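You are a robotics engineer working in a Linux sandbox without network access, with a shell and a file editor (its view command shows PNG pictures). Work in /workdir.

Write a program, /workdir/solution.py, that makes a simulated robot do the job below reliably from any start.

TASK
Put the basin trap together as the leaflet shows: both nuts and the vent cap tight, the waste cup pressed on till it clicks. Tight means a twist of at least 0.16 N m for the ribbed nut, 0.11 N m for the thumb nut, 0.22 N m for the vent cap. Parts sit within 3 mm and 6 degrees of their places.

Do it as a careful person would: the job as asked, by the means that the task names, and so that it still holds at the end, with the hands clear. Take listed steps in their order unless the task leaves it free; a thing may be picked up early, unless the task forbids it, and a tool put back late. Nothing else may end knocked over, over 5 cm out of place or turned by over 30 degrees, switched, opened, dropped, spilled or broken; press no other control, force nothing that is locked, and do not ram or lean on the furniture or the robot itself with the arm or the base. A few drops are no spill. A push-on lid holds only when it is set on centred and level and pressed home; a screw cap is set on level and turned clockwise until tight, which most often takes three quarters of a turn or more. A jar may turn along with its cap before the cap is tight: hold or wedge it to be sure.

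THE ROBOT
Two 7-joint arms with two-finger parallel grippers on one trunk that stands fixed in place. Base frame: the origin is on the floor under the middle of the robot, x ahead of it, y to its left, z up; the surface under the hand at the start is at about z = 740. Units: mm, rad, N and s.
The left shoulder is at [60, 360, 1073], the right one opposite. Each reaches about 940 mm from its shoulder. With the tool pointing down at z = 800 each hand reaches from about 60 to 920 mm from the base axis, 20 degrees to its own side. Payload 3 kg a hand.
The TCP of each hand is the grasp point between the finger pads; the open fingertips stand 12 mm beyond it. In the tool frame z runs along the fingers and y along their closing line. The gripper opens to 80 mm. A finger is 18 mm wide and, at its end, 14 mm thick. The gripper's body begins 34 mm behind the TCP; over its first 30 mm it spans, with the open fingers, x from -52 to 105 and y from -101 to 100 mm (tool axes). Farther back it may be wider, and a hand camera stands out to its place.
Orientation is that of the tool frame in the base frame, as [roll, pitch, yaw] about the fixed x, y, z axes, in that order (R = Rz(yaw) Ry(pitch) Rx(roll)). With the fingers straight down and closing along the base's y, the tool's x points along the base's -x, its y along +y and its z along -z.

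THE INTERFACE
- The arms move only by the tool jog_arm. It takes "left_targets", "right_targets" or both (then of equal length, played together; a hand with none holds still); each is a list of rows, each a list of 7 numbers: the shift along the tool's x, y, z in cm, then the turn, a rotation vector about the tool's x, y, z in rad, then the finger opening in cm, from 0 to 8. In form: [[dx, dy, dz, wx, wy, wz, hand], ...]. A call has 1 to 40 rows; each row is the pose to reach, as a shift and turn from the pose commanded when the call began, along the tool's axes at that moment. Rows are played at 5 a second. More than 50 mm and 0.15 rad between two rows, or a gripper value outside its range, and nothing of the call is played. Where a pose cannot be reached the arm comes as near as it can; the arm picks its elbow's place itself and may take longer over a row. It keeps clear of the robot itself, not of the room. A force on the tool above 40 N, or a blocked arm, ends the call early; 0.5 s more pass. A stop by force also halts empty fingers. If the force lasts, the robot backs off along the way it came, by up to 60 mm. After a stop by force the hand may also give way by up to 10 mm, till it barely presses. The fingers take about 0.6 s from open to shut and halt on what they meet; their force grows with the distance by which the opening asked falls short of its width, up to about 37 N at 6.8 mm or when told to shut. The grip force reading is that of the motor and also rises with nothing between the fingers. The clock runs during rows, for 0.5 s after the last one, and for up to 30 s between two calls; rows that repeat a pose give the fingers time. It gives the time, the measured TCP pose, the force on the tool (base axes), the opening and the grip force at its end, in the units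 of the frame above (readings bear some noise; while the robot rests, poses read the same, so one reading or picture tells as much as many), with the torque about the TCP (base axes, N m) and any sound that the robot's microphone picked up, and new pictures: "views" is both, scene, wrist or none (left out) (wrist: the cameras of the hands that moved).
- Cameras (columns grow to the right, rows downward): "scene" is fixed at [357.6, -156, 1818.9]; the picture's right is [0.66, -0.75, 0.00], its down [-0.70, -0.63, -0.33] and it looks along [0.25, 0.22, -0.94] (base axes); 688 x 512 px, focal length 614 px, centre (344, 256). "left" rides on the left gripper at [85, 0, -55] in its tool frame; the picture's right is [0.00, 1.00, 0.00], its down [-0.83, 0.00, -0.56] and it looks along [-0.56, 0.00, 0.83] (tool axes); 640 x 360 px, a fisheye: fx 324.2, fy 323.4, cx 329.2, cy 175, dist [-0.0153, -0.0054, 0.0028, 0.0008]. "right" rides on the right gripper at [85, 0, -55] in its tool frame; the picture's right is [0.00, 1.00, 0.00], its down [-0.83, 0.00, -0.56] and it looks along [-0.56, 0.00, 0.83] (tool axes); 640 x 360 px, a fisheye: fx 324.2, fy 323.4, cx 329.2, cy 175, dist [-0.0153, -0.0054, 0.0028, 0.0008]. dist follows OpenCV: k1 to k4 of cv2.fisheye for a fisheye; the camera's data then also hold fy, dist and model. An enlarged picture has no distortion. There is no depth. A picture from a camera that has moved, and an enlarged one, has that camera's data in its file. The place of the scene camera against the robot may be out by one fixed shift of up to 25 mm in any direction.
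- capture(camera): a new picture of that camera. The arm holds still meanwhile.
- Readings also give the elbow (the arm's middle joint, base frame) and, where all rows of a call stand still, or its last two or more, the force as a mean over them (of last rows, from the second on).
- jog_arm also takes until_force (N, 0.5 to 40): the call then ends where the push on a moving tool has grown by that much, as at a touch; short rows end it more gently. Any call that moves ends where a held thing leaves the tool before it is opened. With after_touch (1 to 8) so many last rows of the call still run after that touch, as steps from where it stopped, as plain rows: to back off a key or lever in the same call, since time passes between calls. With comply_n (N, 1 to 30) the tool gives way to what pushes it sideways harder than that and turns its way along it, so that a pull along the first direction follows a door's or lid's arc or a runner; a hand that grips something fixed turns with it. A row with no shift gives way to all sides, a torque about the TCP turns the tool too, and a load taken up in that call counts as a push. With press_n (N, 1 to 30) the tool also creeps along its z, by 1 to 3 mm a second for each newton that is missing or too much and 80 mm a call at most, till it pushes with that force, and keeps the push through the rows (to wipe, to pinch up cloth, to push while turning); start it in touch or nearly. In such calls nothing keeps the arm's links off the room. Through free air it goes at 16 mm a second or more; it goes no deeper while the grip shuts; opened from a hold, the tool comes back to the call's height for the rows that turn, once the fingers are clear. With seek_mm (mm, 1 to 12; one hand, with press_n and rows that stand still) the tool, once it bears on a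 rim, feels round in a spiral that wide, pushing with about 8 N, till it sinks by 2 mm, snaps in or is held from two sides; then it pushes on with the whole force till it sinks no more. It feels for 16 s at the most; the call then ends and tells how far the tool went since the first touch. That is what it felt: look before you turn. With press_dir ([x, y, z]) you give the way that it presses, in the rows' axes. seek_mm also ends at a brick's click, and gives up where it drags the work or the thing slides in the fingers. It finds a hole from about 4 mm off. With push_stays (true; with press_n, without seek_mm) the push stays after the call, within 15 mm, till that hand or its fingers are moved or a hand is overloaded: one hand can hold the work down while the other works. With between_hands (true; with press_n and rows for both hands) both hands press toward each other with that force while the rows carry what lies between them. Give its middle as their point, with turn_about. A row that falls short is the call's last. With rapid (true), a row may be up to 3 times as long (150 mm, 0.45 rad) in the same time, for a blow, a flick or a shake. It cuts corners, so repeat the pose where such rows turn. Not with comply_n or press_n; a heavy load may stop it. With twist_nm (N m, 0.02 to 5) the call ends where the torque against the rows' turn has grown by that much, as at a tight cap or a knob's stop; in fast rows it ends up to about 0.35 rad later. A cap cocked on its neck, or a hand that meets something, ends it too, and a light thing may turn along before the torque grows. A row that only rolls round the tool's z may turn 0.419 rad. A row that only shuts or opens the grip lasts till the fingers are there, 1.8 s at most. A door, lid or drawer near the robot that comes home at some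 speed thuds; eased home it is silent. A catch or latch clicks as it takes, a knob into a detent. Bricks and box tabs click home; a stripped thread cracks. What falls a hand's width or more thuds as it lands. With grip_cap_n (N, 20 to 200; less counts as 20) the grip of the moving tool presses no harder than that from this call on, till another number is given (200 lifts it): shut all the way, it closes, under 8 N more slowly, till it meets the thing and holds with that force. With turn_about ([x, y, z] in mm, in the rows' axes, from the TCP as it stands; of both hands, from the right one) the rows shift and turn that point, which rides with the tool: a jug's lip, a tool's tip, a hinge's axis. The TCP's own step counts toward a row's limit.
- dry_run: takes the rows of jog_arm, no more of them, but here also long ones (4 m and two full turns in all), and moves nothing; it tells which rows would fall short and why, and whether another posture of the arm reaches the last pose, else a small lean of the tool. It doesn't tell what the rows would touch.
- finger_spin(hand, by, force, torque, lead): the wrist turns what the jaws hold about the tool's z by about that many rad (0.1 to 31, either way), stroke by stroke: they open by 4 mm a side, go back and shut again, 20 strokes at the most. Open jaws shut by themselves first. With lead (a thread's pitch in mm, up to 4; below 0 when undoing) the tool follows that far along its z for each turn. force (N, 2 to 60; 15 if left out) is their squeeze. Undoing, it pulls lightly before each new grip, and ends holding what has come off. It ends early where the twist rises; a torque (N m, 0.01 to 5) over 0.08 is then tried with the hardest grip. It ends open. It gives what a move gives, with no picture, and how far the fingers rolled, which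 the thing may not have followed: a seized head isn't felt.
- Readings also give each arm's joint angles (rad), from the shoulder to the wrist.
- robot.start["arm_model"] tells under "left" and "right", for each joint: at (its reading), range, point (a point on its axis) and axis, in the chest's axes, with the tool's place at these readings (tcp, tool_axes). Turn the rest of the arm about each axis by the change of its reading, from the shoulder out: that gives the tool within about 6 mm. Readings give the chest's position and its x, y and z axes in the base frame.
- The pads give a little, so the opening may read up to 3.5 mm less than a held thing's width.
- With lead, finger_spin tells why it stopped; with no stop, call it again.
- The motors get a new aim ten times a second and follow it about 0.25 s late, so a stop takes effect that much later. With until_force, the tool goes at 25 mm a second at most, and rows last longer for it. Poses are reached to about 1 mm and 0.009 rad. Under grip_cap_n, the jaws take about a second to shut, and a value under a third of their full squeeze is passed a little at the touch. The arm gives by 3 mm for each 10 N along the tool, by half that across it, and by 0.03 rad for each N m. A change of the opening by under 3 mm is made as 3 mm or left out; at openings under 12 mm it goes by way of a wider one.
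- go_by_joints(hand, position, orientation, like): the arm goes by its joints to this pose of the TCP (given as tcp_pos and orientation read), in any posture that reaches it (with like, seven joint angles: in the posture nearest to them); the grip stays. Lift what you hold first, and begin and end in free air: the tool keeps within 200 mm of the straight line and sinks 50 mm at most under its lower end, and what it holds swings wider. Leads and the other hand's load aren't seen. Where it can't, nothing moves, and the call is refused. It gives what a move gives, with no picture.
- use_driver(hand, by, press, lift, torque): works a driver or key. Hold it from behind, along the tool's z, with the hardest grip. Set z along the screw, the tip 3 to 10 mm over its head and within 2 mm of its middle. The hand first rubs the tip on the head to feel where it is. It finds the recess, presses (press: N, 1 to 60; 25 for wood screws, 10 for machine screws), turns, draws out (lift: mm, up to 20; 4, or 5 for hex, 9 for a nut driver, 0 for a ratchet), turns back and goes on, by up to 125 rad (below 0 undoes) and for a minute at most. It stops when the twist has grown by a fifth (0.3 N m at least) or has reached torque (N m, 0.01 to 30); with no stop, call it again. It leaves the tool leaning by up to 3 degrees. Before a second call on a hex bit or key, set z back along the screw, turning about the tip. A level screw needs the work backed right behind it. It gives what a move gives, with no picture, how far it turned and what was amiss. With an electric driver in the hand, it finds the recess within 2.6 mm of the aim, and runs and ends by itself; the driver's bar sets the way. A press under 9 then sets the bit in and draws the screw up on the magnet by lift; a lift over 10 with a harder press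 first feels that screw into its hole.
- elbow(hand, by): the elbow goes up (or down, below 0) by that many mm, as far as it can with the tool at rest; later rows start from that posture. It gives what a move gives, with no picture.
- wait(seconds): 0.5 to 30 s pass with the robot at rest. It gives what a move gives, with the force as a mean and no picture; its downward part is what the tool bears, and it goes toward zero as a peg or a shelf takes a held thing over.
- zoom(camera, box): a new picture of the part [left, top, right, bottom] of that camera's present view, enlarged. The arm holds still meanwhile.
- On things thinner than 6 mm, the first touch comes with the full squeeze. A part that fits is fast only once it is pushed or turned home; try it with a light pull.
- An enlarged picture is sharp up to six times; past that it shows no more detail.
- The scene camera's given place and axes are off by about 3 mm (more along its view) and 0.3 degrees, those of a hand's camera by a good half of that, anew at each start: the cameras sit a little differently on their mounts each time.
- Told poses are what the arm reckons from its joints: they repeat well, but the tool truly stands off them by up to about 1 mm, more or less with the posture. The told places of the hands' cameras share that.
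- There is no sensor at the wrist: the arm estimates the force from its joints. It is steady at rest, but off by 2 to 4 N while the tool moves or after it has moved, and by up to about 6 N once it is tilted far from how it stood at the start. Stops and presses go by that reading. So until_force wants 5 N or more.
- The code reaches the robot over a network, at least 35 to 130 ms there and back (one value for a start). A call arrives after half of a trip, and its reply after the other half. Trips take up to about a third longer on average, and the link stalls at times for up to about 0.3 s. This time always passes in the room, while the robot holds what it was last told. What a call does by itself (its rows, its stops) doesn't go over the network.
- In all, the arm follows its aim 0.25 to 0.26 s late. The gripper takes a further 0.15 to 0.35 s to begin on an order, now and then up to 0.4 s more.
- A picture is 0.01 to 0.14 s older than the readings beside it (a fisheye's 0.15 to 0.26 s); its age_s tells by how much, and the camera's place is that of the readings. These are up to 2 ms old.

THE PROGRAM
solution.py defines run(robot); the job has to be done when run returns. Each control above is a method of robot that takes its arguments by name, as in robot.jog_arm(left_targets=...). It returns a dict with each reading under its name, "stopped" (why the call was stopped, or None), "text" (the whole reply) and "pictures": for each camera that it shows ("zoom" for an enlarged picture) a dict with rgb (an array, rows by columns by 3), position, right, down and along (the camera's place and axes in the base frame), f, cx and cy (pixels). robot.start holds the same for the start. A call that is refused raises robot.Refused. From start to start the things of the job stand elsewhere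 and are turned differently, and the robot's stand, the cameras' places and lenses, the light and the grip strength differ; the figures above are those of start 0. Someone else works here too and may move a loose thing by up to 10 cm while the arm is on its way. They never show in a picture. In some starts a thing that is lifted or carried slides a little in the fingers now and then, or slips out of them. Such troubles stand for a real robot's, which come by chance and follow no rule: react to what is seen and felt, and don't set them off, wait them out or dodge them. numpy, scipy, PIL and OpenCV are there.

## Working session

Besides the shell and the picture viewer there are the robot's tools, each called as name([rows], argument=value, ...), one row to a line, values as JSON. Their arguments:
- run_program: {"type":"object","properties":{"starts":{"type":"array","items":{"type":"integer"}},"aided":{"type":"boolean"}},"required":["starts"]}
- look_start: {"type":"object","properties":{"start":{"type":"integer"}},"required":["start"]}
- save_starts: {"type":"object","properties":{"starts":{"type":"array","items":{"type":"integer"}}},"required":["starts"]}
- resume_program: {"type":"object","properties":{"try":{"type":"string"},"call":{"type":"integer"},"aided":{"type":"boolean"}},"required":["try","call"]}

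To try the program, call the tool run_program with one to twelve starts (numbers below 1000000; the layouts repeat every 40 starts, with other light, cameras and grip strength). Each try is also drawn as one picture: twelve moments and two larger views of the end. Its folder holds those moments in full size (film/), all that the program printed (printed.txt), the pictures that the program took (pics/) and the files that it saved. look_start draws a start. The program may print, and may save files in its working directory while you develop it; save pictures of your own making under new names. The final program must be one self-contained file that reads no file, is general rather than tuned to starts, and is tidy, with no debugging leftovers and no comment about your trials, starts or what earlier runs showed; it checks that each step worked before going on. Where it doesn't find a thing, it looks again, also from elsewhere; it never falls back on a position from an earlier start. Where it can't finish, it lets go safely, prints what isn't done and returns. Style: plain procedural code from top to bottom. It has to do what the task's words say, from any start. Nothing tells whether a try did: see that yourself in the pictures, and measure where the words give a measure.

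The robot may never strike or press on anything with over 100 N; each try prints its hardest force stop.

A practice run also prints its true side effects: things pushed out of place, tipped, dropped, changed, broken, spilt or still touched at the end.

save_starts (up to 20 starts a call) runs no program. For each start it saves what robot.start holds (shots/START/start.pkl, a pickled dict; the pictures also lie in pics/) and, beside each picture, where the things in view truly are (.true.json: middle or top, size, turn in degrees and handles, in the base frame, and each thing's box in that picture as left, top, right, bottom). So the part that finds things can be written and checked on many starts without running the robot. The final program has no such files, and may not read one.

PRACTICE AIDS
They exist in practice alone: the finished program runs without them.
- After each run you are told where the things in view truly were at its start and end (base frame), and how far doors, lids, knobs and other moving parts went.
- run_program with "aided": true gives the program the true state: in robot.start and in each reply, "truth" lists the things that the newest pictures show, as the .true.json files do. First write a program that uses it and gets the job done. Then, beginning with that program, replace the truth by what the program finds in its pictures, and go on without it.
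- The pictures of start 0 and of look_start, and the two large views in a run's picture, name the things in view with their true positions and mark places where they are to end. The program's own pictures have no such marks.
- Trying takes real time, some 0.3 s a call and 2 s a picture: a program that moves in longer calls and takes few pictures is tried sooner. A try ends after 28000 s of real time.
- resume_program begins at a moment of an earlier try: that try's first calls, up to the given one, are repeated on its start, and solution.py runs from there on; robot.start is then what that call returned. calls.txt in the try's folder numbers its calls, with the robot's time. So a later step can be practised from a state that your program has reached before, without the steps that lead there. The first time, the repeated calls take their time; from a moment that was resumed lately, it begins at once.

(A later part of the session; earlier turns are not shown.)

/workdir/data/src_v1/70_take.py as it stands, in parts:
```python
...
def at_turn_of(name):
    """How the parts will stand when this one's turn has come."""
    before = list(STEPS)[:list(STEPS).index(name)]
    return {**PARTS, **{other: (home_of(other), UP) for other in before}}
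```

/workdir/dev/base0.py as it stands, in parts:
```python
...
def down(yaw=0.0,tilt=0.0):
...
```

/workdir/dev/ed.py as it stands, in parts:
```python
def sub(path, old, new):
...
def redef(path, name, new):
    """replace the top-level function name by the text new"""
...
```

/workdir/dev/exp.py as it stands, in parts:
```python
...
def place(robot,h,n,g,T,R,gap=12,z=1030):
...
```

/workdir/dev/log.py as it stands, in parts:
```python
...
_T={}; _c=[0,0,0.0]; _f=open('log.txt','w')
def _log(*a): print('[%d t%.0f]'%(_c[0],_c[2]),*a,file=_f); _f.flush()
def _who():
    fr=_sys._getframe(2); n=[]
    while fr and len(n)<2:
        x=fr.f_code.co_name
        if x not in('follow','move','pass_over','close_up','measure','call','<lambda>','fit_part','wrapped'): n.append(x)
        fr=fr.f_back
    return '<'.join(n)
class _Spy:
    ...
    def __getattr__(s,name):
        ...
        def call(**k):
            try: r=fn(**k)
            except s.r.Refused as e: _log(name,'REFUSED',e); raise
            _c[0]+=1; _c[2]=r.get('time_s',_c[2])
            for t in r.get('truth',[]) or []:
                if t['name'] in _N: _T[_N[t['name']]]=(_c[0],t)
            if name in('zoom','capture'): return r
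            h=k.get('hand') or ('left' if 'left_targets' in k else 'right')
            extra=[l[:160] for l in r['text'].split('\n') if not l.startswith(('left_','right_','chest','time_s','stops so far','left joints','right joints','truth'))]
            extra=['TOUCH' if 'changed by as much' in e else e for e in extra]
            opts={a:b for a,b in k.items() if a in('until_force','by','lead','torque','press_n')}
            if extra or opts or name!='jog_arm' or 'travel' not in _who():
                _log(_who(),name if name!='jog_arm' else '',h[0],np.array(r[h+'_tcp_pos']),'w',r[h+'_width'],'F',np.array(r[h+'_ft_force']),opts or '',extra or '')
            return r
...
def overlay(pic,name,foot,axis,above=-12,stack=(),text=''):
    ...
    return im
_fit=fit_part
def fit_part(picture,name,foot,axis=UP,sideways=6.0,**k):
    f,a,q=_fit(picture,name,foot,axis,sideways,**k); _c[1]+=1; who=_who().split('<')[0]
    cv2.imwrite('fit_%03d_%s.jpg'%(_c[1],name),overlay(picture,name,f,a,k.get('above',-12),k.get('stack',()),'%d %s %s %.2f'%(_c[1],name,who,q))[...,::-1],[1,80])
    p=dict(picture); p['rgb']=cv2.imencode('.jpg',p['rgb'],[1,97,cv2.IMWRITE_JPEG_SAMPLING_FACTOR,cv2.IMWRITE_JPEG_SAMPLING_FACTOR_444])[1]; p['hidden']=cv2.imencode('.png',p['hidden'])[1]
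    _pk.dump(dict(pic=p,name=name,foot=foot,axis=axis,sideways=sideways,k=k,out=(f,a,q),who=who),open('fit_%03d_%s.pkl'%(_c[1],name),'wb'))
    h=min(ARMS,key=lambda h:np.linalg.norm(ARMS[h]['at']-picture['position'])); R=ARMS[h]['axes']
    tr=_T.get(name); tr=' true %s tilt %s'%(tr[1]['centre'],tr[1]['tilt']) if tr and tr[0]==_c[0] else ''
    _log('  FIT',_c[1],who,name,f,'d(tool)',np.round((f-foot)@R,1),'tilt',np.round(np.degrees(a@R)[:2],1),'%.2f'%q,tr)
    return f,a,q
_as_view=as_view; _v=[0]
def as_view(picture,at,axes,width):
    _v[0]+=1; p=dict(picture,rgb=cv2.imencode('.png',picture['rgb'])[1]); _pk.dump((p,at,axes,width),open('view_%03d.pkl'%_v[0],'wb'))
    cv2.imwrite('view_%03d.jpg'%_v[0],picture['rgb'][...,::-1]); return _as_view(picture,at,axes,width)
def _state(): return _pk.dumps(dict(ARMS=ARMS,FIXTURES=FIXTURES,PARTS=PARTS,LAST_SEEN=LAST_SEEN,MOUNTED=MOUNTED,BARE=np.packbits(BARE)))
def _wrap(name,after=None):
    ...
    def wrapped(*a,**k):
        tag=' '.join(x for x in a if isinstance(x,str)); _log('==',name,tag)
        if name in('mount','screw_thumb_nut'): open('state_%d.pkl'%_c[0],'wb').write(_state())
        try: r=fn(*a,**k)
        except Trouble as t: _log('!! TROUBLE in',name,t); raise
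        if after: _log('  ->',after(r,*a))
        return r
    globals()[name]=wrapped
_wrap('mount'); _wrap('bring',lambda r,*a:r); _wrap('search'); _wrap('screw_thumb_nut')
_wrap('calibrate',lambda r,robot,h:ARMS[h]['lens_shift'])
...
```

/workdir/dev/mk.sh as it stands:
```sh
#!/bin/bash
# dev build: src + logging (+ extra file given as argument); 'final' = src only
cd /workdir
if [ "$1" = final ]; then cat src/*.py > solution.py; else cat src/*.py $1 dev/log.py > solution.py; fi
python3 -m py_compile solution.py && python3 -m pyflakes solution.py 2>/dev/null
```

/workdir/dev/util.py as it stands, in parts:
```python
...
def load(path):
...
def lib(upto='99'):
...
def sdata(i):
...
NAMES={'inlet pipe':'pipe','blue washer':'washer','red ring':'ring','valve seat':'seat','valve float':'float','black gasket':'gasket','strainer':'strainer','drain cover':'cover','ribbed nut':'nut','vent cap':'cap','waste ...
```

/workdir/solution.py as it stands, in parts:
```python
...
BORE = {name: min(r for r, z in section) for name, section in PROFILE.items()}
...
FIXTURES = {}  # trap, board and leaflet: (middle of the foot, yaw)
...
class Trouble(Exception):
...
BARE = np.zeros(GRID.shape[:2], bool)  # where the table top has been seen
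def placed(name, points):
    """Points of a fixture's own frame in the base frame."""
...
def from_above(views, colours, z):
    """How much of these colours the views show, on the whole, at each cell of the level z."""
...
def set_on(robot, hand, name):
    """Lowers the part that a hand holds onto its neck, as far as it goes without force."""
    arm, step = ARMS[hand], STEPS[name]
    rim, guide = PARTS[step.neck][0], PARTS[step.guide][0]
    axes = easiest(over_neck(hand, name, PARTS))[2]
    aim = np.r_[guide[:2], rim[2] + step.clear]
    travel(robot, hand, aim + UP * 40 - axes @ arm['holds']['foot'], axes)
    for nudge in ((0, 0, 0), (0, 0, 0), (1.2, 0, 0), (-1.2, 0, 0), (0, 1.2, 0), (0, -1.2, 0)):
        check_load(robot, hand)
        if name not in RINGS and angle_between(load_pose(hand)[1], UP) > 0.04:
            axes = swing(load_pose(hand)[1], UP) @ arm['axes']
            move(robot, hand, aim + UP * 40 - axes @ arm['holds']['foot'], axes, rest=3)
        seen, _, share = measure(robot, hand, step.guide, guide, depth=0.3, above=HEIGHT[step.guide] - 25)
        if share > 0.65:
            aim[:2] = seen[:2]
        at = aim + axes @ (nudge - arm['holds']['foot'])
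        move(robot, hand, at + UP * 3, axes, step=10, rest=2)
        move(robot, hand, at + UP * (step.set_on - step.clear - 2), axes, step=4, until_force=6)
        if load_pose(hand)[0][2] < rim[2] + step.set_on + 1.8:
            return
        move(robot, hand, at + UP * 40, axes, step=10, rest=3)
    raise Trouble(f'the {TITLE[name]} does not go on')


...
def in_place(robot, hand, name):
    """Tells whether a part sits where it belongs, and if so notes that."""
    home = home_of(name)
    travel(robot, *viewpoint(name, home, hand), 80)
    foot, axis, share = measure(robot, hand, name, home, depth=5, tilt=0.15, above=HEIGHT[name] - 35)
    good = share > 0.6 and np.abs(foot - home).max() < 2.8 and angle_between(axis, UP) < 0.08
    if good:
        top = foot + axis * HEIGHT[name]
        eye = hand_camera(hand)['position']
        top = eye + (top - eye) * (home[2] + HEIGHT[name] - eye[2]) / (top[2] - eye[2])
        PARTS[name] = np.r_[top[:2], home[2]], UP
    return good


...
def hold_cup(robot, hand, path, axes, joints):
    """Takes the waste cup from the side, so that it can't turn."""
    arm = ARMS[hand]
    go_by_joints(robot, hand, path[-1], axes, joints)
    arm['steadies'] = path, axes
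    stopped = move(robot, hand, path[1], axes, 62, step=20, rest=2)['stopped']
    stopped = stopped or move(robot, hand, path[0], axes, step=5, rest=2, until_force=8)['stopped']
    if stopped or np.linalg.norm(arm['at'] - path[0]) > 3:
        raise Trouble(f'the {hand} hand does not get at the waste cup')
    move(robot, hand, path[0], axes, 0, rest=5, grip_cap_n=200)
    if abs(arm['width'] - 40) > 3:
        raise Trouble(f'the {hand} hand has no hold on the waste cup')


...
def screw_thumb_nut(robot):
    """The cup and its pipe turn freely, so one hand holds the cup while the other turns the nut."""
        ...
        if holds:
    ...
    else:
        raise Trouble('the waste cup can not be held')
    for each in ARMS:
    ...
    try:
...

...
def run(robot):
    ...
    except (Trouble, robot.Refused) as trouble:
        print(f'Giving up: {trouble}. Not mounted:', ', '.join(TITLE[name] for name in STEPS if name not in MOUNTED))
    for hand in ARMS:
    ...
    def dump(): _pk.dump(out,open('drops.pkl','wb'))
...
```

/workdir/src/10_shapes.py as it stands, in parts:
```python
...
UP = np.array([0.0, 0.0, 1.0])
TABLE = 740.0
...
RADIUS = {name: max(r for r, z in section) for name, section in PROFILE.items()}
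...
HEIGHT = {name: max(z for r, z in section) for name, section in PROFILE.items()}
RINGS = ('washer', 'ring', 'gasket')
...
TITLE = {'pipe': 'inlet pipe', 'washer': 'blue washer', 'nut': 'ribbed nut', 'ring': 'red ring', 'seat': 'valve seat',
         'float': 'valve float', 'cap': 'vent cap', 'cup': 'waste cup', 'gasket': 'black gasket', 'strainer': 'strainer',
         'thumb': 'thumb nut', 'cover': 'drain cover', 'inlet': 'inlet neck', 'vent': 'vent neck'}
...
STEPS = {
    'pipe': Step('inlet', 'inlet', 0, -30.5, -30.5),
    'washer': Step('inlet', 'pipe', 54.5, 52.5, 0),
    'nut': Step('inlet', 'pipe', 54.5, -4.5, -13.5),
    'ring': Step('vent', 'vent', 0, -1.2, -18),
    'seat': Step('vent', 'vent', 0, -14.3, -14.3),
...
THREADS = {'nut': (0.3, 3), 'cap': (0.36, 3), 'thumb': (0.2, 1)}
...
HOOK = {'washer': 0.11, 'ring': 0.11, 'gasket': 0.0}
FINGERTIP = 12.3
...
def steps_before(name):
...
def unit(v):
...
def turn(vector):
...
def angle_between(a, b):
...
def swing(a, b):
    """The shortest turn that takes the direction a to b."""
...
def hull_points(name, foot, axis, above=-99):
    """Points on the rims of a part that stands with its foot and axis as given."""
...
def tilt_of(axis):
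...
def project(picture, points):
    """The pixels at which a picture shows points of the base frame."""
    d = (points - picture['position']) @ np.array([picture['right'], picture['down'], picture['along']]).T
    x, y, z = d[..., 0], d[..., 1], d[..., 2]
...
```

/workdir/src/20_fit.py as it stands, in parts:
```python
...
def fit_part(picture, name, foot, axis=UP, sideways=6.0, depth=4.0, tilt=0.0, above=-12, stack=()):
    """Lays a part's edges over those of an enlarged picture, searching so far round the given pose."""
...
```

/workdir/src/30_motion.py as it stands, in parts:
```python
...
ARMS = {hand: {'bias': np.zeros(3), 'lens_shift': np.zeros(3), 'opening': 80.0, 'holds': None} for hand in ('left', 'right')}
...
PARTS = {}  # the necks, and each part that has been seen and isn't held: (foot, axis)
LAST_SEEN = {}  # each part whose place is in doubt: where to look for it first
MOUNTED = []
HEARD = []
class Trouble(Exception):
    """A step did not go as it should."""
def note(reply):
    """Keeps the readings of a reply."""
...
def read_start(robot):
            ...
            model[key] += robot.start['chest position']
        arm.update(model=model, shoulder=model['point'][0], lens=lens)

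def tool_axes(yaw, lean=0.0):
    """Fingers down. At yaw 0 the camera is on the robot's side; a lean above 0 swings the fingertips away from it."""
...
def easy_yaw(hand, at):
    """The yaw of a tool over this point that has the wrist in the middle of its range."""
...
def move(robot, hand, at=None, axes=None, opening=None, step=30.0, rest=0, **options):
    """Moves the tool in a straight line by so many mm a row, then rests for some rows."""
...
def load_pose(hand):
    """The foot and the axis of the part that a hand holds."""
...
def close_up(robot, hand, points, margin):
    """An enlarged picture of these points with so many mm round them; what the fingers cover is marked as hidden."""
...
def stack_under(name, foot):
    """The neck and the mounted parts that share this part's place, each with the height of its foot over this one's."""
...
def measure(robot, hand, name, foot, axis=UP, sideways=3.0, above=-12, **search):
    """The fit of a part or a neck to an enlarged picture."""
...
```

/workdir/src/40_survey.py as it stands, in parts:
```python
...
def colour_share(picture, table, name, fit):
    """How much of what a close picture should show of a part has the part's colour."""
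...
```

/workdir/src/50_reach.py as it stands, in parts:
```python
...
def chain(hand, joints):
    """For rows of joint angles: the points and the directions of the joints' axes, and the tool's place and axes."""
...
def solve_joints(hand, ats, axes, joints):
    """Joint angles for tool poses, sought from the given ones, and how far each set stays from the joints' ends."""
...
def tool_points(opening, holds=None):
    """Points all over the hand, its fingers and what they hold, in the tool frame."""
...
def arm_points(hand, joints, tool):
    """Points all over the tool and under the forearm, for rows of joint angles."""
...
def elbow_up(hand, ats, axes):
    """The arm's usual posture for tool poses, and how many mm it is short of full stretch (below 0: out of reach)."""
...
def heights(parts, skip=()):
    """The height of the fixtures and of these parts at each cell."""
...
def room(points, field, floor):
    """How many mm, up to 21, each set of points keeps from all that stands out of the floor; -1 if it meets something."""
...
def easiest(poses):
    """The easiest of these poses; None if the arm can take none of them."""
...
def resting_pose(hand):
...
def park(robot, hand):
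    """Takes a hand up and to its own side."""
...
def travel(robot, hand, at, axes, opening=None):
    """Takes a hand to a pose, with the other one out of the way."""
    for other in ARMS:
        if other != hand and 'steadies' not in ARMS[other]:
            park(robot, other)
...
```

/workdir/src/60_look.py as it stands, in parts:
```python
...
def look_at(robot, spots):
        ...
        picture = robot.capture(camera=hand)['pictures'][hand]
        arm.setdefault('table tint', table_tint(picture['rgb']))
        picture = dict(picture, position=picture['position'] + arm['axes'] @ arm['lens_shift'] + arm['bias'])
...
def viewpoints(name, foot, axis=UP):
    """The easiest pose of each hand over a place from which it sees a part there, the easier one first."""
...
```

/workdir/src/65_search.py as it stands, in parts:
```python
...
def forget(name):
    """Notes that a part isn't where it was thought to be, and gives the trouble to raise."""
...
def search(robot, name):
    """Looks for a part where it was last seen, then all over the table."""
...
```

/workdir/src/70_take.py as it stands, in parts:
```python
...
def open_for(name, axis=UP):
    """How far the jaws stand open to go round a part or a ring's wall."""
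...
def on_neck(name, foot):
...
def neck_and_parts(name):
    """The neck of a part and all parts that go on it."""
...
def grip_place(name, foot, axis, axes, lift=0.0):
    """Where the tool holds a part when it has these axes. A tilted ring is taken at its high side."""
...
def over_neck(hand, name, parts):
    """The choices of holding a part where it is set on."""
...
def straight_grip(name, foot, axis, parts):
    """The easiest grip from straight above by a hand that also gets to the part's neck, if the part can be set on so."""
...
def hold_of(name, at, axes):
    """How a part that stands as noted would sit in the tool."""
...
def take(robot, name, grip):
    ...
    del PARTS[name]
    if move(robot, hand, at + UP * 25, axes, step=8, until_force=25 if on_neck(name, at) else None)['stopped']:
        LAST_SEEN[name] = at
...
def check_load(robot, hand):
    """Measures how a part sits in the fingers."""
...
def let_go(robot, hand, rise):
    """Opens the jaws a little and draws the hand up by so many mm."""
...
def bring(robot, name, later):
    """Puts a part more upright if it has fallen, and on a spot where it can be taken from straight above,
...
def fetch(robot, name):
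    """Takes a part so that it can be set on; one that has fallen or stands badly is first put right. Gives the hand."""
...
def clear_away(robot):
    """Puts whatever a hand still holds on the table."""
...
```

```bash
cd /workdir && cat > src/80_mount.py <<'EOF'
# ---------------------------------------------------------------- putting together

def home_of(name):
    return PARTS[STEPS[name].neck][0] + UP * STEPS[name].home


def at_turn_of(name):
    """How the parts will stand when this one's turn has come."""
    return {**PARTS, **{other: (home_of(other), UP) for other in steps_before(name)}}


def sits(name):
    """Tells whether a part is on its neck at least as far as the hand brings it."""
    (foot, axis), step = PARTS[name], STEPS[name]
    off, tilt = foot - PARTS[step.neck][0], tilt_of(axis)
    return np.hypot(*off[:2]) < 4.5 and tilt < 0.3 and off[2] + RADIUS[name] * np.sin(tilt) < step.set_on + 3


def set_on(robot, hand, name):
    """Lowers the part that a hand holds onto its neck, as far as it goes without force, and lets go of it."""
    arm, step, hook = ARMS[hand], STEPS[name], HOOK.get(name, 0)
    rim, guide = PARTS[step.neck][0], PARTS[step.guide][0]
    aim, axes = np.r_[guide[:2], rim[2] + step.clear], easiest(over_neck(hand, name, PARTS)).axes
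    far = unit(axes @ arm['holds']['foot'] * [1, 1, 0]) * (hook > 0)
    wanted = unit(UP + far * hook)
    axes = swing(axes @ arm['holds']['axis'], wanted) @ axes
    travel(robot, hand, aim + UP * 40 - axes @ arm['holds']['foot'], axes)
    for nudge in ((0, 0, 0), (0, 0, 0), (1.2, 0, 0), (-1.2, 0, 0), (0, 1.2, 0), (0, -1.2, 0)):
        check_load(robot, hand)
        if angle_between(load_pose(hand)[1], wanted) > 0.04:
            axes = swing(load_pose(hand)[1], wanted) @ arm['axes']
            if tilt_of(-axes[:, 2]) > 0.35:
                raise Trouble(f'the {TITLE[name]} has tipped in the fingers')
            move(robot, hand, aim + UP * 40 - axes @ arm['holds']['foot'], axes, rest=3)
        fit = measure(robot, hand, step.guide, guide, depth=0.3, above=HEIGHT[step.guide] - 25)
        if fit.share > 0.65:
            aim[:2] = fit.foot[:2]
        at = aim + axes @ (nudge - arm['holds']['foot'])
        move(robot, hand, at + UP * (3 + 20 * hook) + 1.2 * far, axes, step=10, rest=2)
        if hook:
            move(robot, hand, at + UP * 0.3 + 1.2 * far, axes, step=2, rest=1)
            move(robot, hand, at + UP * 0.3 - 0.4 * far, axes, rest=1)
        move(robot, hand, at + UP * (step.set_on - step.clear - 2) - 0.4 * far, axes, step=4, until_force=6)
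        foot = load_pose(hand)[0]
        if foot[2] < rim[2] + step.set_on + 1.8:
            break
        move(robot, hand, at + UP * 40, axes, step=10, rest=3)
    else:
        raise Trouble(f'the {TITLE[name]} does not go on')
    if name in ('nut', 'cap'):
        spin(robot, hand, name, 3, lead=THREADS[name][1])
    let_go(robot, hand, 35)
    PARTS[name] = np.r_[aim[:2], rim[2] + step.set_on], UP


def press_down(robot, hand, name, yaw, opening, face, force):
    """Presses with both fingertips on a part's face, which lies so far over its foot."""
    step = STEPS[name]
    at = np.r_[PARTS[step.guide][0][:2], home_of(name)[2] + face + FINGERTIP]
    over, axes = at + UP * (step.clear - step.home + HEIGHT[name] - face + 8), tool_axes(easy_yaw(hand, at) + yaw)
    travel(robot, hand, over, axes)
    move(robot, hand, over, axes, opening, rest=4)
    move(robot, hand, at - UP * (1 + 0.6 * force), axes, step=3, until_force=force)
    move(robot, hand, over, axes, step=10)


def in_place(robot, hand, name):
    """Tells whether a part sits where it belongs, and if so notes that."""
    home = home_of(name)
    pose = viewpoints(name, home)[hand]
    travel(robot, hand, pose.at, pose.axes, 80)
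    picture = close_up(robot, hand, hull_points(name, home, UP, HEIGHT[name] - 35), 8)
    fit = fit_part(picture, name, home, UP, 5, 5, 0.15, HEIGHT[name] - 35, stack_under(name, home))
    top = home + UP * HEIGHT[name]
    sight = unit(fit.foot + fit.axis * HEIGHT[name] - picture['position'])
    seen = picture['position'] + sight * (top[2] - picture['position'][2]) / sight[2]
    good = (fit.share > 0.62 and colour_share(picture, ARMS[hand]['table tint'], name, fit) > 0.3
            and np.linalg.norm(seen - top) < 2.6 and abs(fit.foot[2] - home[2]) < 4 and tilt_of(fit.axis) < 0.07)
    if good:
        PARTS[name] = seen - UP * HEIGHT[name], UP
    return good


def spin(robot, hand, name, by, **lead):
    """Turns a part clockwise by so many rad, or till the twist is well over what counts as tight. Tells whether it is."""
    ARMS[hand]['holds'] = None
    reply = note(robot.finger_spin(hand=hand, by=by, force=25, torque=THREADS[name][0], **lead))
    ARMS[hand]['opening'] = ARMS[hand]['width']
    if reply['stopped'] and 'twist' not in reply['stopped']:
        raise forget(name) if name in PARTS else Trouble(f'the {TITLE[name]} does not turn')
    return bool(reply['stopped'])


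def screw_tight(robot, hand, name):
    """Screws down a part that sits on its thread. The pipe keeps the palm from following the ribbed nut down."""
    foot = PARTS[name][0]
    axes = tool_axes(easy_yaw(hand, foot))
    over = np.r_[foot[:2], home_of(name)[2] + HEIGHT[name] + 58]
    travel(robot, hand, over, axes, 80)
    fit = measure(robot, hand, name, foot, sideways=5, depth=4, above=HEIGHT[name] - 35)
    if fit.share < 0.6:
        raise forget(name)
    at = grip_place(name, fit.foot, UP, axes) - UP * 8 * (name == 'nut')
    move(robot, hand, np.r_[at[:2], over[2] - 10], axes, open_for(name), rest=4)
    move(robot, hand, at, axes, step=4, rest=2, until_force=5)
    lead = {} if name == 'nut' else {'lead': THREADS[name][1]}
    try:
        if not any(spin(robot, hand, name, 20, **lead) for _ in range(4)):
            raise forget(name)
    finally:
        move(robot, hand, opening=max(ARMS[hand]['width'], open_for(name)), rest=2)
        move(robot, hand, over, step=10)


def side_holds(hand, other):
    """Ways for a hand to come at the waste cup from the side while the other one works over it: path, axes and joints."""
    cup = PARTS['cup'][0] + UP * 17.5
    frames = np.repeat([tool_axes(yaw, lean) for lean in (1.5, 1.3) for yaw in np.radians(np.arange(-120, 25, 6))], 40, 0)
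    low, high = ARMS[hand]['model']['range'].T
    joints = np.random.default_rng(0).uniform(low + 0.3, high - 0.3, (len(frames), 7))
    over = cup[None] + UP * 55, tool_axes(easy_yaw(other, cup))[None]
    working = arm_points(other, elbow_up(other, *over)[0], np.zeros((0, 3)))[0, ::20] + UP * 30
    field, merit, path = heights(PARTS, neck_and_parts('cup')), 0.7 + frames[:, 2, 2], []
    for back, up in ((2, 0), (70, 0), (70, 90), (70, 180), (70, 250)):
        ats = cup - back * frames[..., 2] + UP * up
        joints, leeway = solve_joints(hand, ats, frames, joints)
        kept = room(arm_points(hand, joints, tool_points(60)), field, TABLE)
        merit = np.minimum(merit, np.minimum(leeway, 0.1 + kept / 20 - (kept < 3)))
        if not path:
            links = chain(hand, joints)[0]
            links = links[:, 3:4] + np.linspace(0, 1, 5)[:, None] * (links[:, 4:5] - links[:, 3:4])
            merit = np.minimum(merit, np.linalg.norm(links[:, :, None] - working, axis=3).min((1, 2)) / 150 - 0.8)
            merit = np.minimum(merit, links[:, 0, 1] * np.sign(ARMS[hand]['shoulder'][1]) / 300 - 0.4)
        good = merit > 0.1
        frames, joints, merit, path = frames[good], joints[good], merit[good], [each[good] for each in path + [ats]]
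        if not good.any():
            return []
    near = np.linalg.norm(joints - ARMS[hand]['joints'], axis=1)
    return [([ats[k] for ats in path], frames[k], joints[k]) for k in np.argsort(0.03 * near - merit)[:6]]


def go_by_joints(robot, hand, at, axes, joints):
    """Takes a hand to a pose in the posture nearest to these joint angles, if the robot finds a way. Tells whether it did."""
    position, orientation = at - ARMS[hand]['bias'], Rotation.from_matrix(axes).as_euler('xyz')
    try:
        note(robot.go_by_joints(hand=hand, position=position.tolist(), orientation=orientation.tolist(), like=joints.tolist()))
    except robot.Refused:
        return False
    return True


def hold_cup(robot, hand, ways):
    """Takes the waste cup from the side, so that it can't turn."""
    arm = ARMS[hand]
    for path, axes, joints in ways:
        if go_by_joints(robot, hand, path[-1], axes, joints):
            break
    else:
        raise Trouble(f'the {hand} hand finds no way to the waste cup')
    arm['steadies'] = path, axes
    stopped = move(robot, hand, path[1], axes, 62, step=20, rest=2)['stopped']
    stopped = stopped or move(robot, hand, path[0], axes, step=5, rest=2, until_force=8)['stopped']
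    if np.linalg.norm(arm['at'] - path[0]) > 3:
        raise Trouble(f'the {hand} hand does not get at the waste cup ({stopped or "out of reach"})')
    move(robot, hand, path[0], axes, 0, rest=5, grip_cap_n=200)
    if abs(arm['width'] - 40) > 3:
        raise Trouble(f'the {hand} hand has no hold on the waste cup')


def leave_cup(robot, hand):
    arm = ARMS[hand]
    path, axes = arm.pop('steadies')
    move(robot, hand, opening=62, rest=5)
    move(robot, hand, np.r_[path[1][:2], max(arm['at'][2], path[1][2])], axes, step=10)
    move(robot, hand, path[-1], axes, step=20)
    at, axes = resting_pose(hand)
    joints = elbow_up(hand, at[None], axes[None])[0][0]
    if not any(go_by_joints(robot, hand, at + shift, axes, joints) for shift in ([0, 0, 60], [100, 0, 60], [200, 0, 100])):
        raise Trouble(f'the {hand} hand finds no way back')


def screw_thumb_nut(robot):
    """The cup and its pipe turn freely, so one hand holds the cup while the other turns the nut. Gives the latter."""
    for hand, holder in (('right', 'left'), ('left', 'right')):
        ways = easiest(over_neck(hand, 'thumb', PARTS)) and side_holds(holder, hand)
        if ways:
            break
    else:
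        raise Trouble('the waste cup can not be held')
    for each in ARMS:
        park(robot, each)
    try:
        hold_cup(robot, holder, ways)
        screw_tight(robot, hand, 'thumb')
    finally:
        park(robot, hand)
        if 'steadies' in ARMS[holder]:
            leave_cup(robot, holder)
    return hand


def mount(robot, name):
    """Does one step of the leaflet, or what is left of it, and checks it."""
    if name in LAST_SEEN:
        search(robot, name)
    if not sits(name):
        HEARD.clear()
        set_on(robot, fetch(robot, name), name)
    hand = min(viewpoints(name, home_of(name)), key=lambda hand: np.linalg.norm(ARMS[hand]['at'] - home_of(name)))
    if name == 'thumb':
        hand = screw_thumb_nut(robot)
    elif name in THREADS:
        screw_tight(robot, hand, name)
    elif name == 'cup':
        for force in (30, 36, 40):
            if not HEARD:
                press_down(robot, hand, name, 0, 43.5, 39.2, force)
        if not HEARD:
            raise forget(name)
    good = in_place(robot, hand, name)
    if not good and name in RINGS:
        raise forget(name)
    if not good:
        raise forget(name)
    MOUNTED.append(name)


def make_handy(robot, name):
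    """Moves a part that could not be taken from straight above when its turn comes."""
    if name in LAST_SEEN:
        search(robot, name)
    if not straight_grip(name, *PARTS[name], at_turn_of(name)):
        bring(robot, name, at_turn_of(name))


def persist(robot, tries, job, *args):
    """Does a job with empty hands, trying again after a trouble. Tells whether it got done."""
    for _ in range(tries):
        try:
            clear_away(robot)
            job(robot, *args)
            return True
        except (Trouble, robot.Refused) as trouble:
            print(f'Trouble: {trouble}.')
    return False


def run(robot):
    read_start(robot)
    if (persist(robot, 3, survey) and all(persist(robot, 3, calibrate, hand) for hand in ARMS)
            and persist(robot, 3, measure_necks)):
        for name in STEPS:
            if name not in LAST_SEEN:
                persist(robot, 3, make_handy, name)
        for name in STEPS:
            if not persist(robot, 8, mount, name):
                break
    for hand in ARMS:
        persist(robot, 2, park, hand)
    left = [TITLE[name] for name in STEPS if name not in MOUNTED]
    print('Not mounted: ' + ', '.join(left) if left else 'The trap is put together.')
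EOF
```

```text
(no output)
```

```bash
cd /workdir && python3 - <<'EOF'
import sys; sys.path.insert(0,'dev')
from ed import *
redef('80','mount','''
def nearest_hand(name):
    """Of the hands that get over a part's place, the one that is nearer to it."""
    return min(viewpoints(name, home_of(name)), key=lambda hand: np.linalg.norm(ARMS[hand]['at'] - home_of(name)))


def finish(robot, name):
    """Screws or presses home a part that sits on its neck, if it needs that. Tells whether it is then in its place."""
    hand = nearest_hand(name)
    if name == 'thumb':
        hand = screw_thumb_nut(robot)
    elif name in THREADS:
        screw_tight(robot, hand, name)
    elif name == 'cup':
        for force in (30, 36, 40):
            if not CLICKS:
                press_down(robot, hand, name, 0, 43.5, 39.2, force)
    return (name != 'cup' or CLICKS) and in_place(robot, hand, name)


def mount(robot, name):
    """Does one step of the leaflet, or what is left of it."""
    if name in LAST_SEEN:
        search(robot, name)
    if sits(name):
        for yaw in (0, 1.57) if name in RINGS else ():
            press_down(robot, nearest_hand(name), name, yaw, 2 * BORE[name] + 2, HEIGHT[name], 6)
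        if finish(robot, name):
            return
        LAST_SEEN[name] = PARTS[name][0]
    hand = fetch(robot, name)
    CLICKS.clear()
    set_on(robot, hand, name)
    if not finish(robot, name):
        raise forget(name)
''')
sub('80','''        PARTS[name] = seen - UP * HEIGHT[name], UP
    return good''','''        PARTS[name] = seen - UP * HEIGHT[name], UP
        MOUNTED.append(name)
    return good''')
sub('80','"""Tells whether a part sits where it belongs, and if so notes that."""','"""Tells whether a part sits where it belongs, and if so notes it as mounted."""')
sub('80',"""    if reply['stopped'] and 'twist' not in reply['stopped']:
        raise forget(name) if name in PARTS else Trouble(f'the {TITLE[name]} does not turn')
    return bool(reply['stopped'])""","""    return 'twist' in (reply['stopped'] or '')""")
sub('70',"until_force=25 if on_neck(name, at)","until_force=15 if on_neck(name, at)")
EOF
sed -i 's/HEARD/CLICKS/g' src/*.py
python3 - <<'EOF'
import re
s=open('/workdir/dev/log.py').read()
a=s.index('_fit=fit_part'); b=s.index('_as_view=as_view')
s=s[:a]+'''_fit=fit_part
def fit_part(picture,name,foot,axis=UP,sideways=6.0,depth=4.0,tilt=0.0,above=-12,stack=()):
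    out=_fit(picture,name,foot,axis,sideways,depth,tilt,above,stack); f,a,q,sup=out; _c[1]+=1; who=_who().split('<')
    who=who[1] if who[0]=='' or who[0].startswith('listcomp') else who[0]
    k=dict(depth=depth,tilt=tilt,above=above,stack=stack)
    cv2.imwrite('fit_%03d_%s.jpg'%(_c[1],name),overlay(picture,name,f,a,above,stack,'%d %s %s %.2f'%(_c[1],name,who,q))[...,::-1],[1,80])
    p={x:y for x,y in picture.items() if x!='edges'}; p['rgb']=cv2.imencode('.jpg',p['rgb'],[1,97,cv2.IMWRITE_JPEG_SAMPLING_FACTOR,cv2.IMWRITE_JPEG_SAMPLING_FACTOR_444])[1]; p['hidden']=cv2.imencode('.png',p['hidden'])[1]
    h=min(ARMS,key=lambda h:np.linalg.norm(ARMS[h]['at']-picture['position'])); R=ARMS[h]['axes']
    tr=_T.get(name); tr=tr[1] if tr and tr[0]==_c[0] else None
    _pk.dump(dict(pic=p,name=name,foot=foot,axis=axis,sideways=sideways,k=k,out=tuple(out),who=who,tint=ARMS[h].get('table tint'),true=tr),open('fit_%03d_%s.pkl'%(_c[1],name),'wb'))
    col=''
    if name in STEPS and 'table tint' in ARMS[h] and 'inlet' in PARTS: col='col %.2f'%colour_share(picture,ARMS[h]['table tint'],name,out)
    _log('  FIT',_c[1],who,name,f,'d(tool)',np.round((f-foot)@R,1),'tilt',np.round(np.degrees(a@R)[:2],1),'up %.0f'%np.degrees(tilt_of(a)),'share %.2f sup %.0f'%(q,sup),col,' true %s tilt %s'%(tr['centre'],tr['tilt']) if tr else '')
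    return out
'''+s[b:]
s=s.replace("'fit_part','wrapped')","'fit_part','wrapped','<listcomp>','<genexpr>')")
s=s.replace("who=_who().split('<')\n    who=who[1] if who[0]=='' or who[0].startswith('listcomp') else who[0]","who=_who().split('<')[0]")
s=s.replace("extra=['TOUCH' if 'changed by as much' in e else e for e in extra]","extra=['TOUCH' if 'changed by as much' in e else e for e in extra if not e.startswith('stops so far')]")
s=s.replace("_wrap('search');","_wrap('search',lambda r,robot,n:PARTS[n]); _wrap('in_place',lambda r,*a:bool(r)); _wrap('clear_away');")
s=s.replace("tag=' '.join(x for x in a if isinstance(x,str)); _log('==',name,tag)","tag=' '.join(x for x in a if isinstance(x,str))\n        if name not in('clear_away','find_parts'): _log('==',name,tag)")
s=s.replace("_wrap('mount');","_wrap('mount'); _wrap('make_handy');").replace("if name not in('clear_away','find_parts')","if name not in('clear_away','find_parts','make_handy')")
open('/workdir/dev/log.py','w').write(s)
EOF
grep -n "stops so far" dev/log.py | cut -c1-200; dev/mk.sh; python3 -m pyflakes solution.py; echo ok
cat > dev/t_grip.py <<'EOF'
import sys,time,pickle; sys.path.insert(0,'dev')
from util import *; import cv2
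L=lib('80'); globals().update(L)
np.set_printoptions(suppress=True,linewidth=220,precision=2)
class R: start=pickle.load(open('shots/11/start.pkl','rb'))
read_start(R)
FX=pickle.load(open('data/fixtures.pkl','rb'))
def fake_take(robot,name,g):
    print('[bring %s %s lean %.2f'%(name,g.hand,-np.arcsin(g.axes[2,0])),end=' '); ARMS[g.hand]['holds']=hold_of(name,g.at,g.axes); del PARTS[name]
def fake_put(robot,d):
    a=ARMS[d.hand]; h,a['holds']=a['holds'],None; foot=d.at+d.axes@h['foot']; ax=d.axes@h['axis']
    print('->',foot.round(),'tilt %.2f]'%tilt_of(ax),end=' '); PARTS[h['name']]=np.r_[foot[:2],740],UP
L['take']=fake_take; L['put_down']=fake_put
def setup(i):
    d=sdata(i); T={NAMES[k]:t for k,t in d['truth'].items()}
    views=[as_view(p,p['at'],p['axes'],80) for p in d['pics']]; FIXTURES.update(FX[i]); PARTS.clear()
    BARE[:] = from_above(views, ['table'], TABLE) > 0.6
    for n in STEPS: PARTS[n]=np.r_[T[n]['centre'][:2],T[n]['foot_top_z'][0]],UP
    PARTS['inlet'], PARTS['vent'] = ((rim, UP) for rim in placed('trap', [(0, 45, 125), (0, -45, 145)]))
if __name__=='__main__':
  for i in [int(a) for a in sys.argv[1:]]:
    setup(i); t0=time.time()
    print(i,FIXTURES['trap'][0][:2],end=': ')
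    for cur in STEPS: make_handy(None,cur)
    for cur in STEPS:
        g=straight_grip(cur,*PARTS[cur],PARTS)
        if not g:
            if not bring(None,cur,PARTS): print('[%s NO WAY]'%cur,end=' ')
        else:
            h,at,ax,_=g; j,sp=elbow_up(h,at[None],ax[None]); rm=room(arm_points(h,j,tool_points(open_for(cur)+4)),heights(PARTS,[cur]),PARTS[cur][0][2])
            print('%s:%s%s'%(cur[:4],h[0],'' if rm[0]>=9 and sp[0]>15 else '(room %d spare %d)'%(rm[0],sp[0])),end=' ')
        if cur=='thumb':
            for h in ARMS: ARMS[h]['joints']=elbow_up(h,*[x[None] for x in resting_pose(h)])[0][0]
            for hand,holder in (('right','left'),('left','right')):
                w=easiest(over_neck(hand,'thumb',PARTS)) and side_holds(holder,hand)
                if w: print('(holder %s %d ways, dir %s)'%(holder,len(w),w[0][1][:,2]),end=' '); break
            else: print('(NO HOLDER)',end=' ')
        PARTS[cur]=home_of(cur),UP
        if not viewpoints(cur,home_of(cur)): print('[NO VIEW]',end=' ')
    print('%.0fs'%(time.time()-t0),flush=True)
EOF
(python3 dev/t_grip.py 0 1 2 3 4 5 6 7 8 9 > /tmp/g1.txt 2>&1 & python3 dev/t_grip.py 10 11 12 13 14 15 16 17 18 19 > /tmp/g2.txt 2>&1; wait); cat /tmp/g1.txt /tmp/g2.txt
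```

```text
28:            extra=[l[:160] for l in r['text'].split('\n') if not l.startswith(('left_','right_','chest','time_s','stops so far','left joints','right joints','truth'))]
29:            extra=['TOUCH' if 'changed by as much' in e else e for e in extra if not e.startswith('stops so far')]
ok
0 [690.  71.]: [bring float left lean 0.60 -> [510. -10. 740.] tilt 0.00] [bring thumb left lean -0.00 -> [570. 140. 740.] tilt 0.00] pipe:l wash:l nut:l ring:l seat:r floa:l cap:l cup:l gask:l stra:l thum:l (holder left 6 ways, dir [ 0.21 -0.98 -0.07]) cove:r 7s
1 [591. -79.]: pipe:l wash:l nut:l ring:l seat:r floa:r cap:l cup:l gask:l stra:l thum:r (holder left 6 ways, dir [-0.1  -0.99 -0.07]) cove:r 4s
2 [537. -28.]: [bring seat left lean -0.10 -> [ 390. -100.  740.] tilt 0.00] [bring float right lean 0.60 -> [ 420. -190.  740.] tilt 0.00] pipe:l wash:r nut:l ring:l seat:l floa:l cap:r cup:l gask:l stra:l thum:r (holder left 6 ways, dir [-0.1  -0.99 -0.07]) cove:r 7s
3 [591. -79.]: pipe:l wash:l nut:l ring:l seat:r floa:r cap:r cup:l gask:l stra:l [thumb NO WAY] (holder left 6 ways, dir [-0.1  -0.99 -0.07]) cove:r 5s
4 [687. -31.]: pipe:l wash:l nut:r ring:l seat:r floa:r cap:r(room 3 spare 160) cup:l gask:l stra:l thum:r (holder left 6 ways, dir [ 0.   -1.   -0.07]) cove:r 4s
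5 [591. 119.]: [bring float left lean -0.20 -> [450.  20. 740.] tilt 0.00] pipe:l wash:l nut:l ring:l seat:r floa:r cap:l cup:l gask:l stra:l thum:r (holder left 6 ways, dir [ 0.21 -0.98 -0.07]) cove:l 6s
6 [639.  23.]: [bring cap right lean 0.70 -> [510. -10. 740.] tilt 0.00] pipe:l wash:l nut:l ring:l seat:r floa:r cap:l cup:l gask:l stra:l thum:l (holder left 6 ways, dir [ 0.   -1.   -0.07]) cove:r 6s
7 [ 537. -229.]: [bring seat right lean 0.60 -> [ 420. -280.  740.] tilt 0.00] pipe:l wash:l nut:l ring:r seat:r floa:r cap:r cup:l gask:l stra:l thum:l (holder left 6 ways, dir [-0.21 -0.98 -0.07]) cove:r 6s
8 [690. -28.]: [bring float right lean -0.40 -> [540. -70. 740.] tilt 0.00] pipe:l wash:l nut:l ring:l seat:r floa:r cap:r cup:l(room 21 spare 1) gask:l stra:l thum:r (holder left 6 ways, dir [ 0.   -1.   -0.07]) cove:r 6s
9 [540. -28.]: [bring seat right lean 0.50 -> [ 420. -190.  740.] tilt 0.00] pipe:l wash:l nut:l ring:l seat:l floa:l cap:r cup:l gask:l stra:l thum:r (holder left 6 ways, dir [-0.1  -0.99 -0.07]) cove:l 6s
10 [489. -79.]: [bring float right lean 0.40 -> [ 360. -220.  740.] tilt 0.00] [bring cap right lean 0.20 -> [ 420. -310.  740.] tilt 0.00] [bring thumb left lean 0.20 -> [300. -40. 740.] tilt 0.00] pipe:r wash:l nut:l ring:l seat:r floa:l cap:r cup:l gask:l stra:l thum:l (holder left 6 ways, dir [-0.31 -0.95 -0.07]) cove:r 8s
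11 [591.  71.]: [bring cap right lean 0.60 -> [450.  20. 740.] tilt 0.00] pipe:l wash:l nut:l ring:l seat:r floa:r cap:r cup:l gask:l stra:l thum:r (holder left 6 ways, dir [ 0.   -1.   -0.07]) cove:l 6s
12 [639. -25.]: pipe:l wash:l nut:l ring:l seat:l floa:r cap:r cup:l gask:l stra:l thum:r (holder left 6 ways, dir [ 0.   -1.   -0.07]) cove:r 4s
13 [738. -28.]: [bring thumb right lean 0.50 -> [570.  80. 740.] tilt 0.00] pipe:l wash:l nut:l ring:l seat:r floa:r cap:r cup:l gask:l stra:l thum:l (holder left 6 ways, dir [ 0.   -1.   -0.07]) cove:r 6s
14 [642. -28.]: pipe:l(room 15 spare 4) wash:l nut:l ring:l seat:r floa:r cap:r cup:l gask:l stra:l thum:r (holder left 6 ways, dir [ 0.   -1.   -0.07]) cove:r 4s
15 [687.  71.]: [bring seat right lean 0.20 -> [540. -40. 740.] tilt 0.00] pipe:l wash:l nut:l ring:l seat:l floa:l(room 6 spare 153) cap:l cup:l gask:l stra:l thum:l (holder left 6 ways, dir [ 0.21 -0.98 -0.07]) cove:r 6s
16 [591.  71.]: pipe:l wash:l nut:l ring:l seat:l floa:l(room 3 spare 134) cap:l cup:l gask:l stra:l thum:l (holder left 6 ways, dir [ 0.   -1.   -0.07]) cove:r 5s
17 [588. -28.]: pipe:l wash:l nut:l ring:l seat:r floa:l cap:r cup:l gask:l stra:l thum:r (holder left 6 ways, dir [-0.1  -0.99 -0.07]) cove:r 5s
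18 [786.  71.]: [bring seat right lean -0.00 -> [630.  80. 740.] tilt 0.00] [bring float right lean 0.40 -> [ 630. -100.  740.] tilt 0.00] [bring cap right lean -0.00 -> [ 630. -190.  740.] tilt 0.00] [bring cup left lean -0.70 -> [690. 320. 740.] tilt 0.00] pipe:l wash:l nut:l ring:l seat:l floa:l cap:l(room 21 spare 9) cup:l gask:l stra:l thum:l (holder right 3 ways, dir [ 0.91 -0.41 -0.07]) cove:l 13s
19 [639. 122.]: pipe:l wash:l nut:l ring:l seat:l floa:l cap:r cup:l gask:l stra:l thum:l (holder left 6 ways, dir [ 0.21 -0.98 -0.07]) cove:l 5s
python3.13: No module named pyflakes
```

```bash
cd /workdir && cat > dev/lint.py <<'EOF'
import sys,dis,builtins,ast,inspect,types
src=open('/workdir/solution.py').read() if len(sys.argv)<2 else ''.join(open(f).read() for f in sys.argv[1:])
code=compile(src,'s','exec'); defined=set(dir(builtins)); used={}
def walk(c,top):
    for i in dis.get_instructions(c):
        if i.opname in('STORE_NAME','STORE_GLOBAL') and (top or i.opname=='STORE_GLOBAL'): defined.add(i.argval)
        if i.opname in('LOAD_GLOBAL','LOAD_NAME'): used.setdefault(i.argval,c.co_name)
    for k in c.co_consts:
        if isinstance(k,types.CodeType): walk(k,False)
walk(code,True)
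for n,w in used.items():
    if n not in defined and not n.startswith('__'): print('UNDEFINED',n,'in',w)
t=ast.parse(src); fn={}
for d in t.body:
    if isinstance(d,ast.FunctionDef): fn.setdefault(d.name,d)
print('unused:',[n for n in defined-set(dir(builtins)) if n not in used and n!='run' and not n.startswith('_')])
for c in ast.walk(t):
    if isinstance(c,ast.Call) and isinstance(c.func,ast.Name) and c.func.id in fn and not any(isinstance(a,ast.Starred) for a in c.args):
        a=fn[c.func.id].args; names=[x.arg for x in a.args]; need=names[:len(names)-len(a.defaults)]
        got=set(names[:len(c.args)])|{k.arg for k in c.keywords}
        if (len(c.args)>len(names) and not a.vararg) or (set(need)-got and None not in got) or (not a.kwarg and got-set(names)-{None}): print('CALL',c.func.id,'line',c.lineno)
print('longest line',max(len(l) for l in src.split('# ---- development only')[0].split('\n')))
EOF
sed -i 's#python3 -m py_compile solution.py.*#python3 -m py_compile solution.py \&\& python3 dev/lint.py#' dev/mk.sh && dev/mk.sh
```

```text
unused: []
longest line 138
```

run_program(starts=[18], aided=true)

```text
start 18: the program crashed; ended at 582 s after 268 calls; force stops 0; side effects: none; picture: runs/027_start18/film.png
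truly, at the start (base frame, mm): inlet pipe middle [671.0, 218.0, 782.0], turned 87.0 degrees; blue washer middle [799.0, 239.0, 761.0], turned -97.0 degrees; red ring middle [830.0, 477.0, 759.0], turned -97.0 degrees; valve seat middle [781.0, -330.0, 752.0], turned -177.0 degrees; valve float middle [815.0, -139.0, 756.0], turned 96.0 degrees; black gasket middle [809.0, 316.0, 760.0], turned -97.0 degrees; strainer middle [820.0, 400.0, 762.0], turned -97.0 degrees; drain cover middle [676.0, -15.0, 751.0], turned -148.0 degrees; ribbed nut middle [554.0, -3.0, 753.0], turned 164.0 degrees; vent cap middle [697.0, -207.0, 761.0], turned -58.0 degrees; waste cup middle [937.0, 240.0, 774.0], turned 176.0 degrees; thumb nut middle [621.0, 221.0, 746.0], turned 55.0 degrees; ribbed board middle [814.0, 356.0, 748.0], turned -97.0 degrees
truly, at the end (base frame, mm): inlet pipe middle [790.0, 115.0, 877.0], turned -101.0 degrees; blue washer middle [790.0, 115.0, 869.0], turned 171.0 degrees; red ring middle [791.0, 26.0, 870.0], turned 138.0 degrees; valve seat middle [790.0, 26.0, 883.0], turned -146.0 degrees; valve float middle [630.0, 79.0, 756.0], turned 123.0 degrees; black gasket middle [809.0, 316.0, 760.0], turned -97.0 degrees; strainer middle [820.0, 400.0, 762.0], turned -97.0 degrees; drain cover middle [676.0, -15.0, 751.0], turned -148.0 degrees; ribbed nut middle [790.0, 115.0, 864.0], turned 140.0 degrees; vent cap middle [631.0, -189.0, 761.0], turned -61.0 degrees; waste cup middle [937.0, 240.0, 774.0], turned 176.0 degrees; thumb nut middle [621.0, 221.0, 746.0], turned 55.0 degrees; leaflet middle [1090.0, 137.0, 873.0], turned -89.0 degrees; ribbed board middle [814.0, 356.0, 748.0], turned -97.0 degrees
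Trouble: the waste cup is not where it should be.
Trouble: row 1 steps farther than a row can; nothing moved.
Trouble: the left hand did not get through (out of reach).
Trouble: the blue washer is not where it should be.
Traceback (most recent call last):
  File "solution.py", line 1685, in run
    try: _run(_Spy(robot))
         ~~~~^^^^^^^^^^^^^
  File "solution.py", line 1601, in run
    if not persist(robot, 8, mount, name):
           ~~~~~~~^^^^^^^^^^^^^^^^^^^^^^^
  File "solution.py", line 1586, in persist
    job(robot, *args)
    ~~~^^^^^^^^^^^^^^
  File "solution.py", line 1673, in wrapped
    try: r=fn(*a,**k)
           ~~^^^^^^^^
  File "solution.py", line 1569, in mount
    if not finish(robot, name):
           ~~~~~~^^^^^^^^^^^^^
  File "solution.py", line 1544, in finish
    hand = nearest_hand(name)
  File "solution.py", line 1539, in nearest_hand
    return min(viewpoints(name, home_of(name)), key=lambda hand: np.linalg.norm(ARMS[hand]['at'] - home_of(name)))
ValueError: min() iterable argument is empty
```

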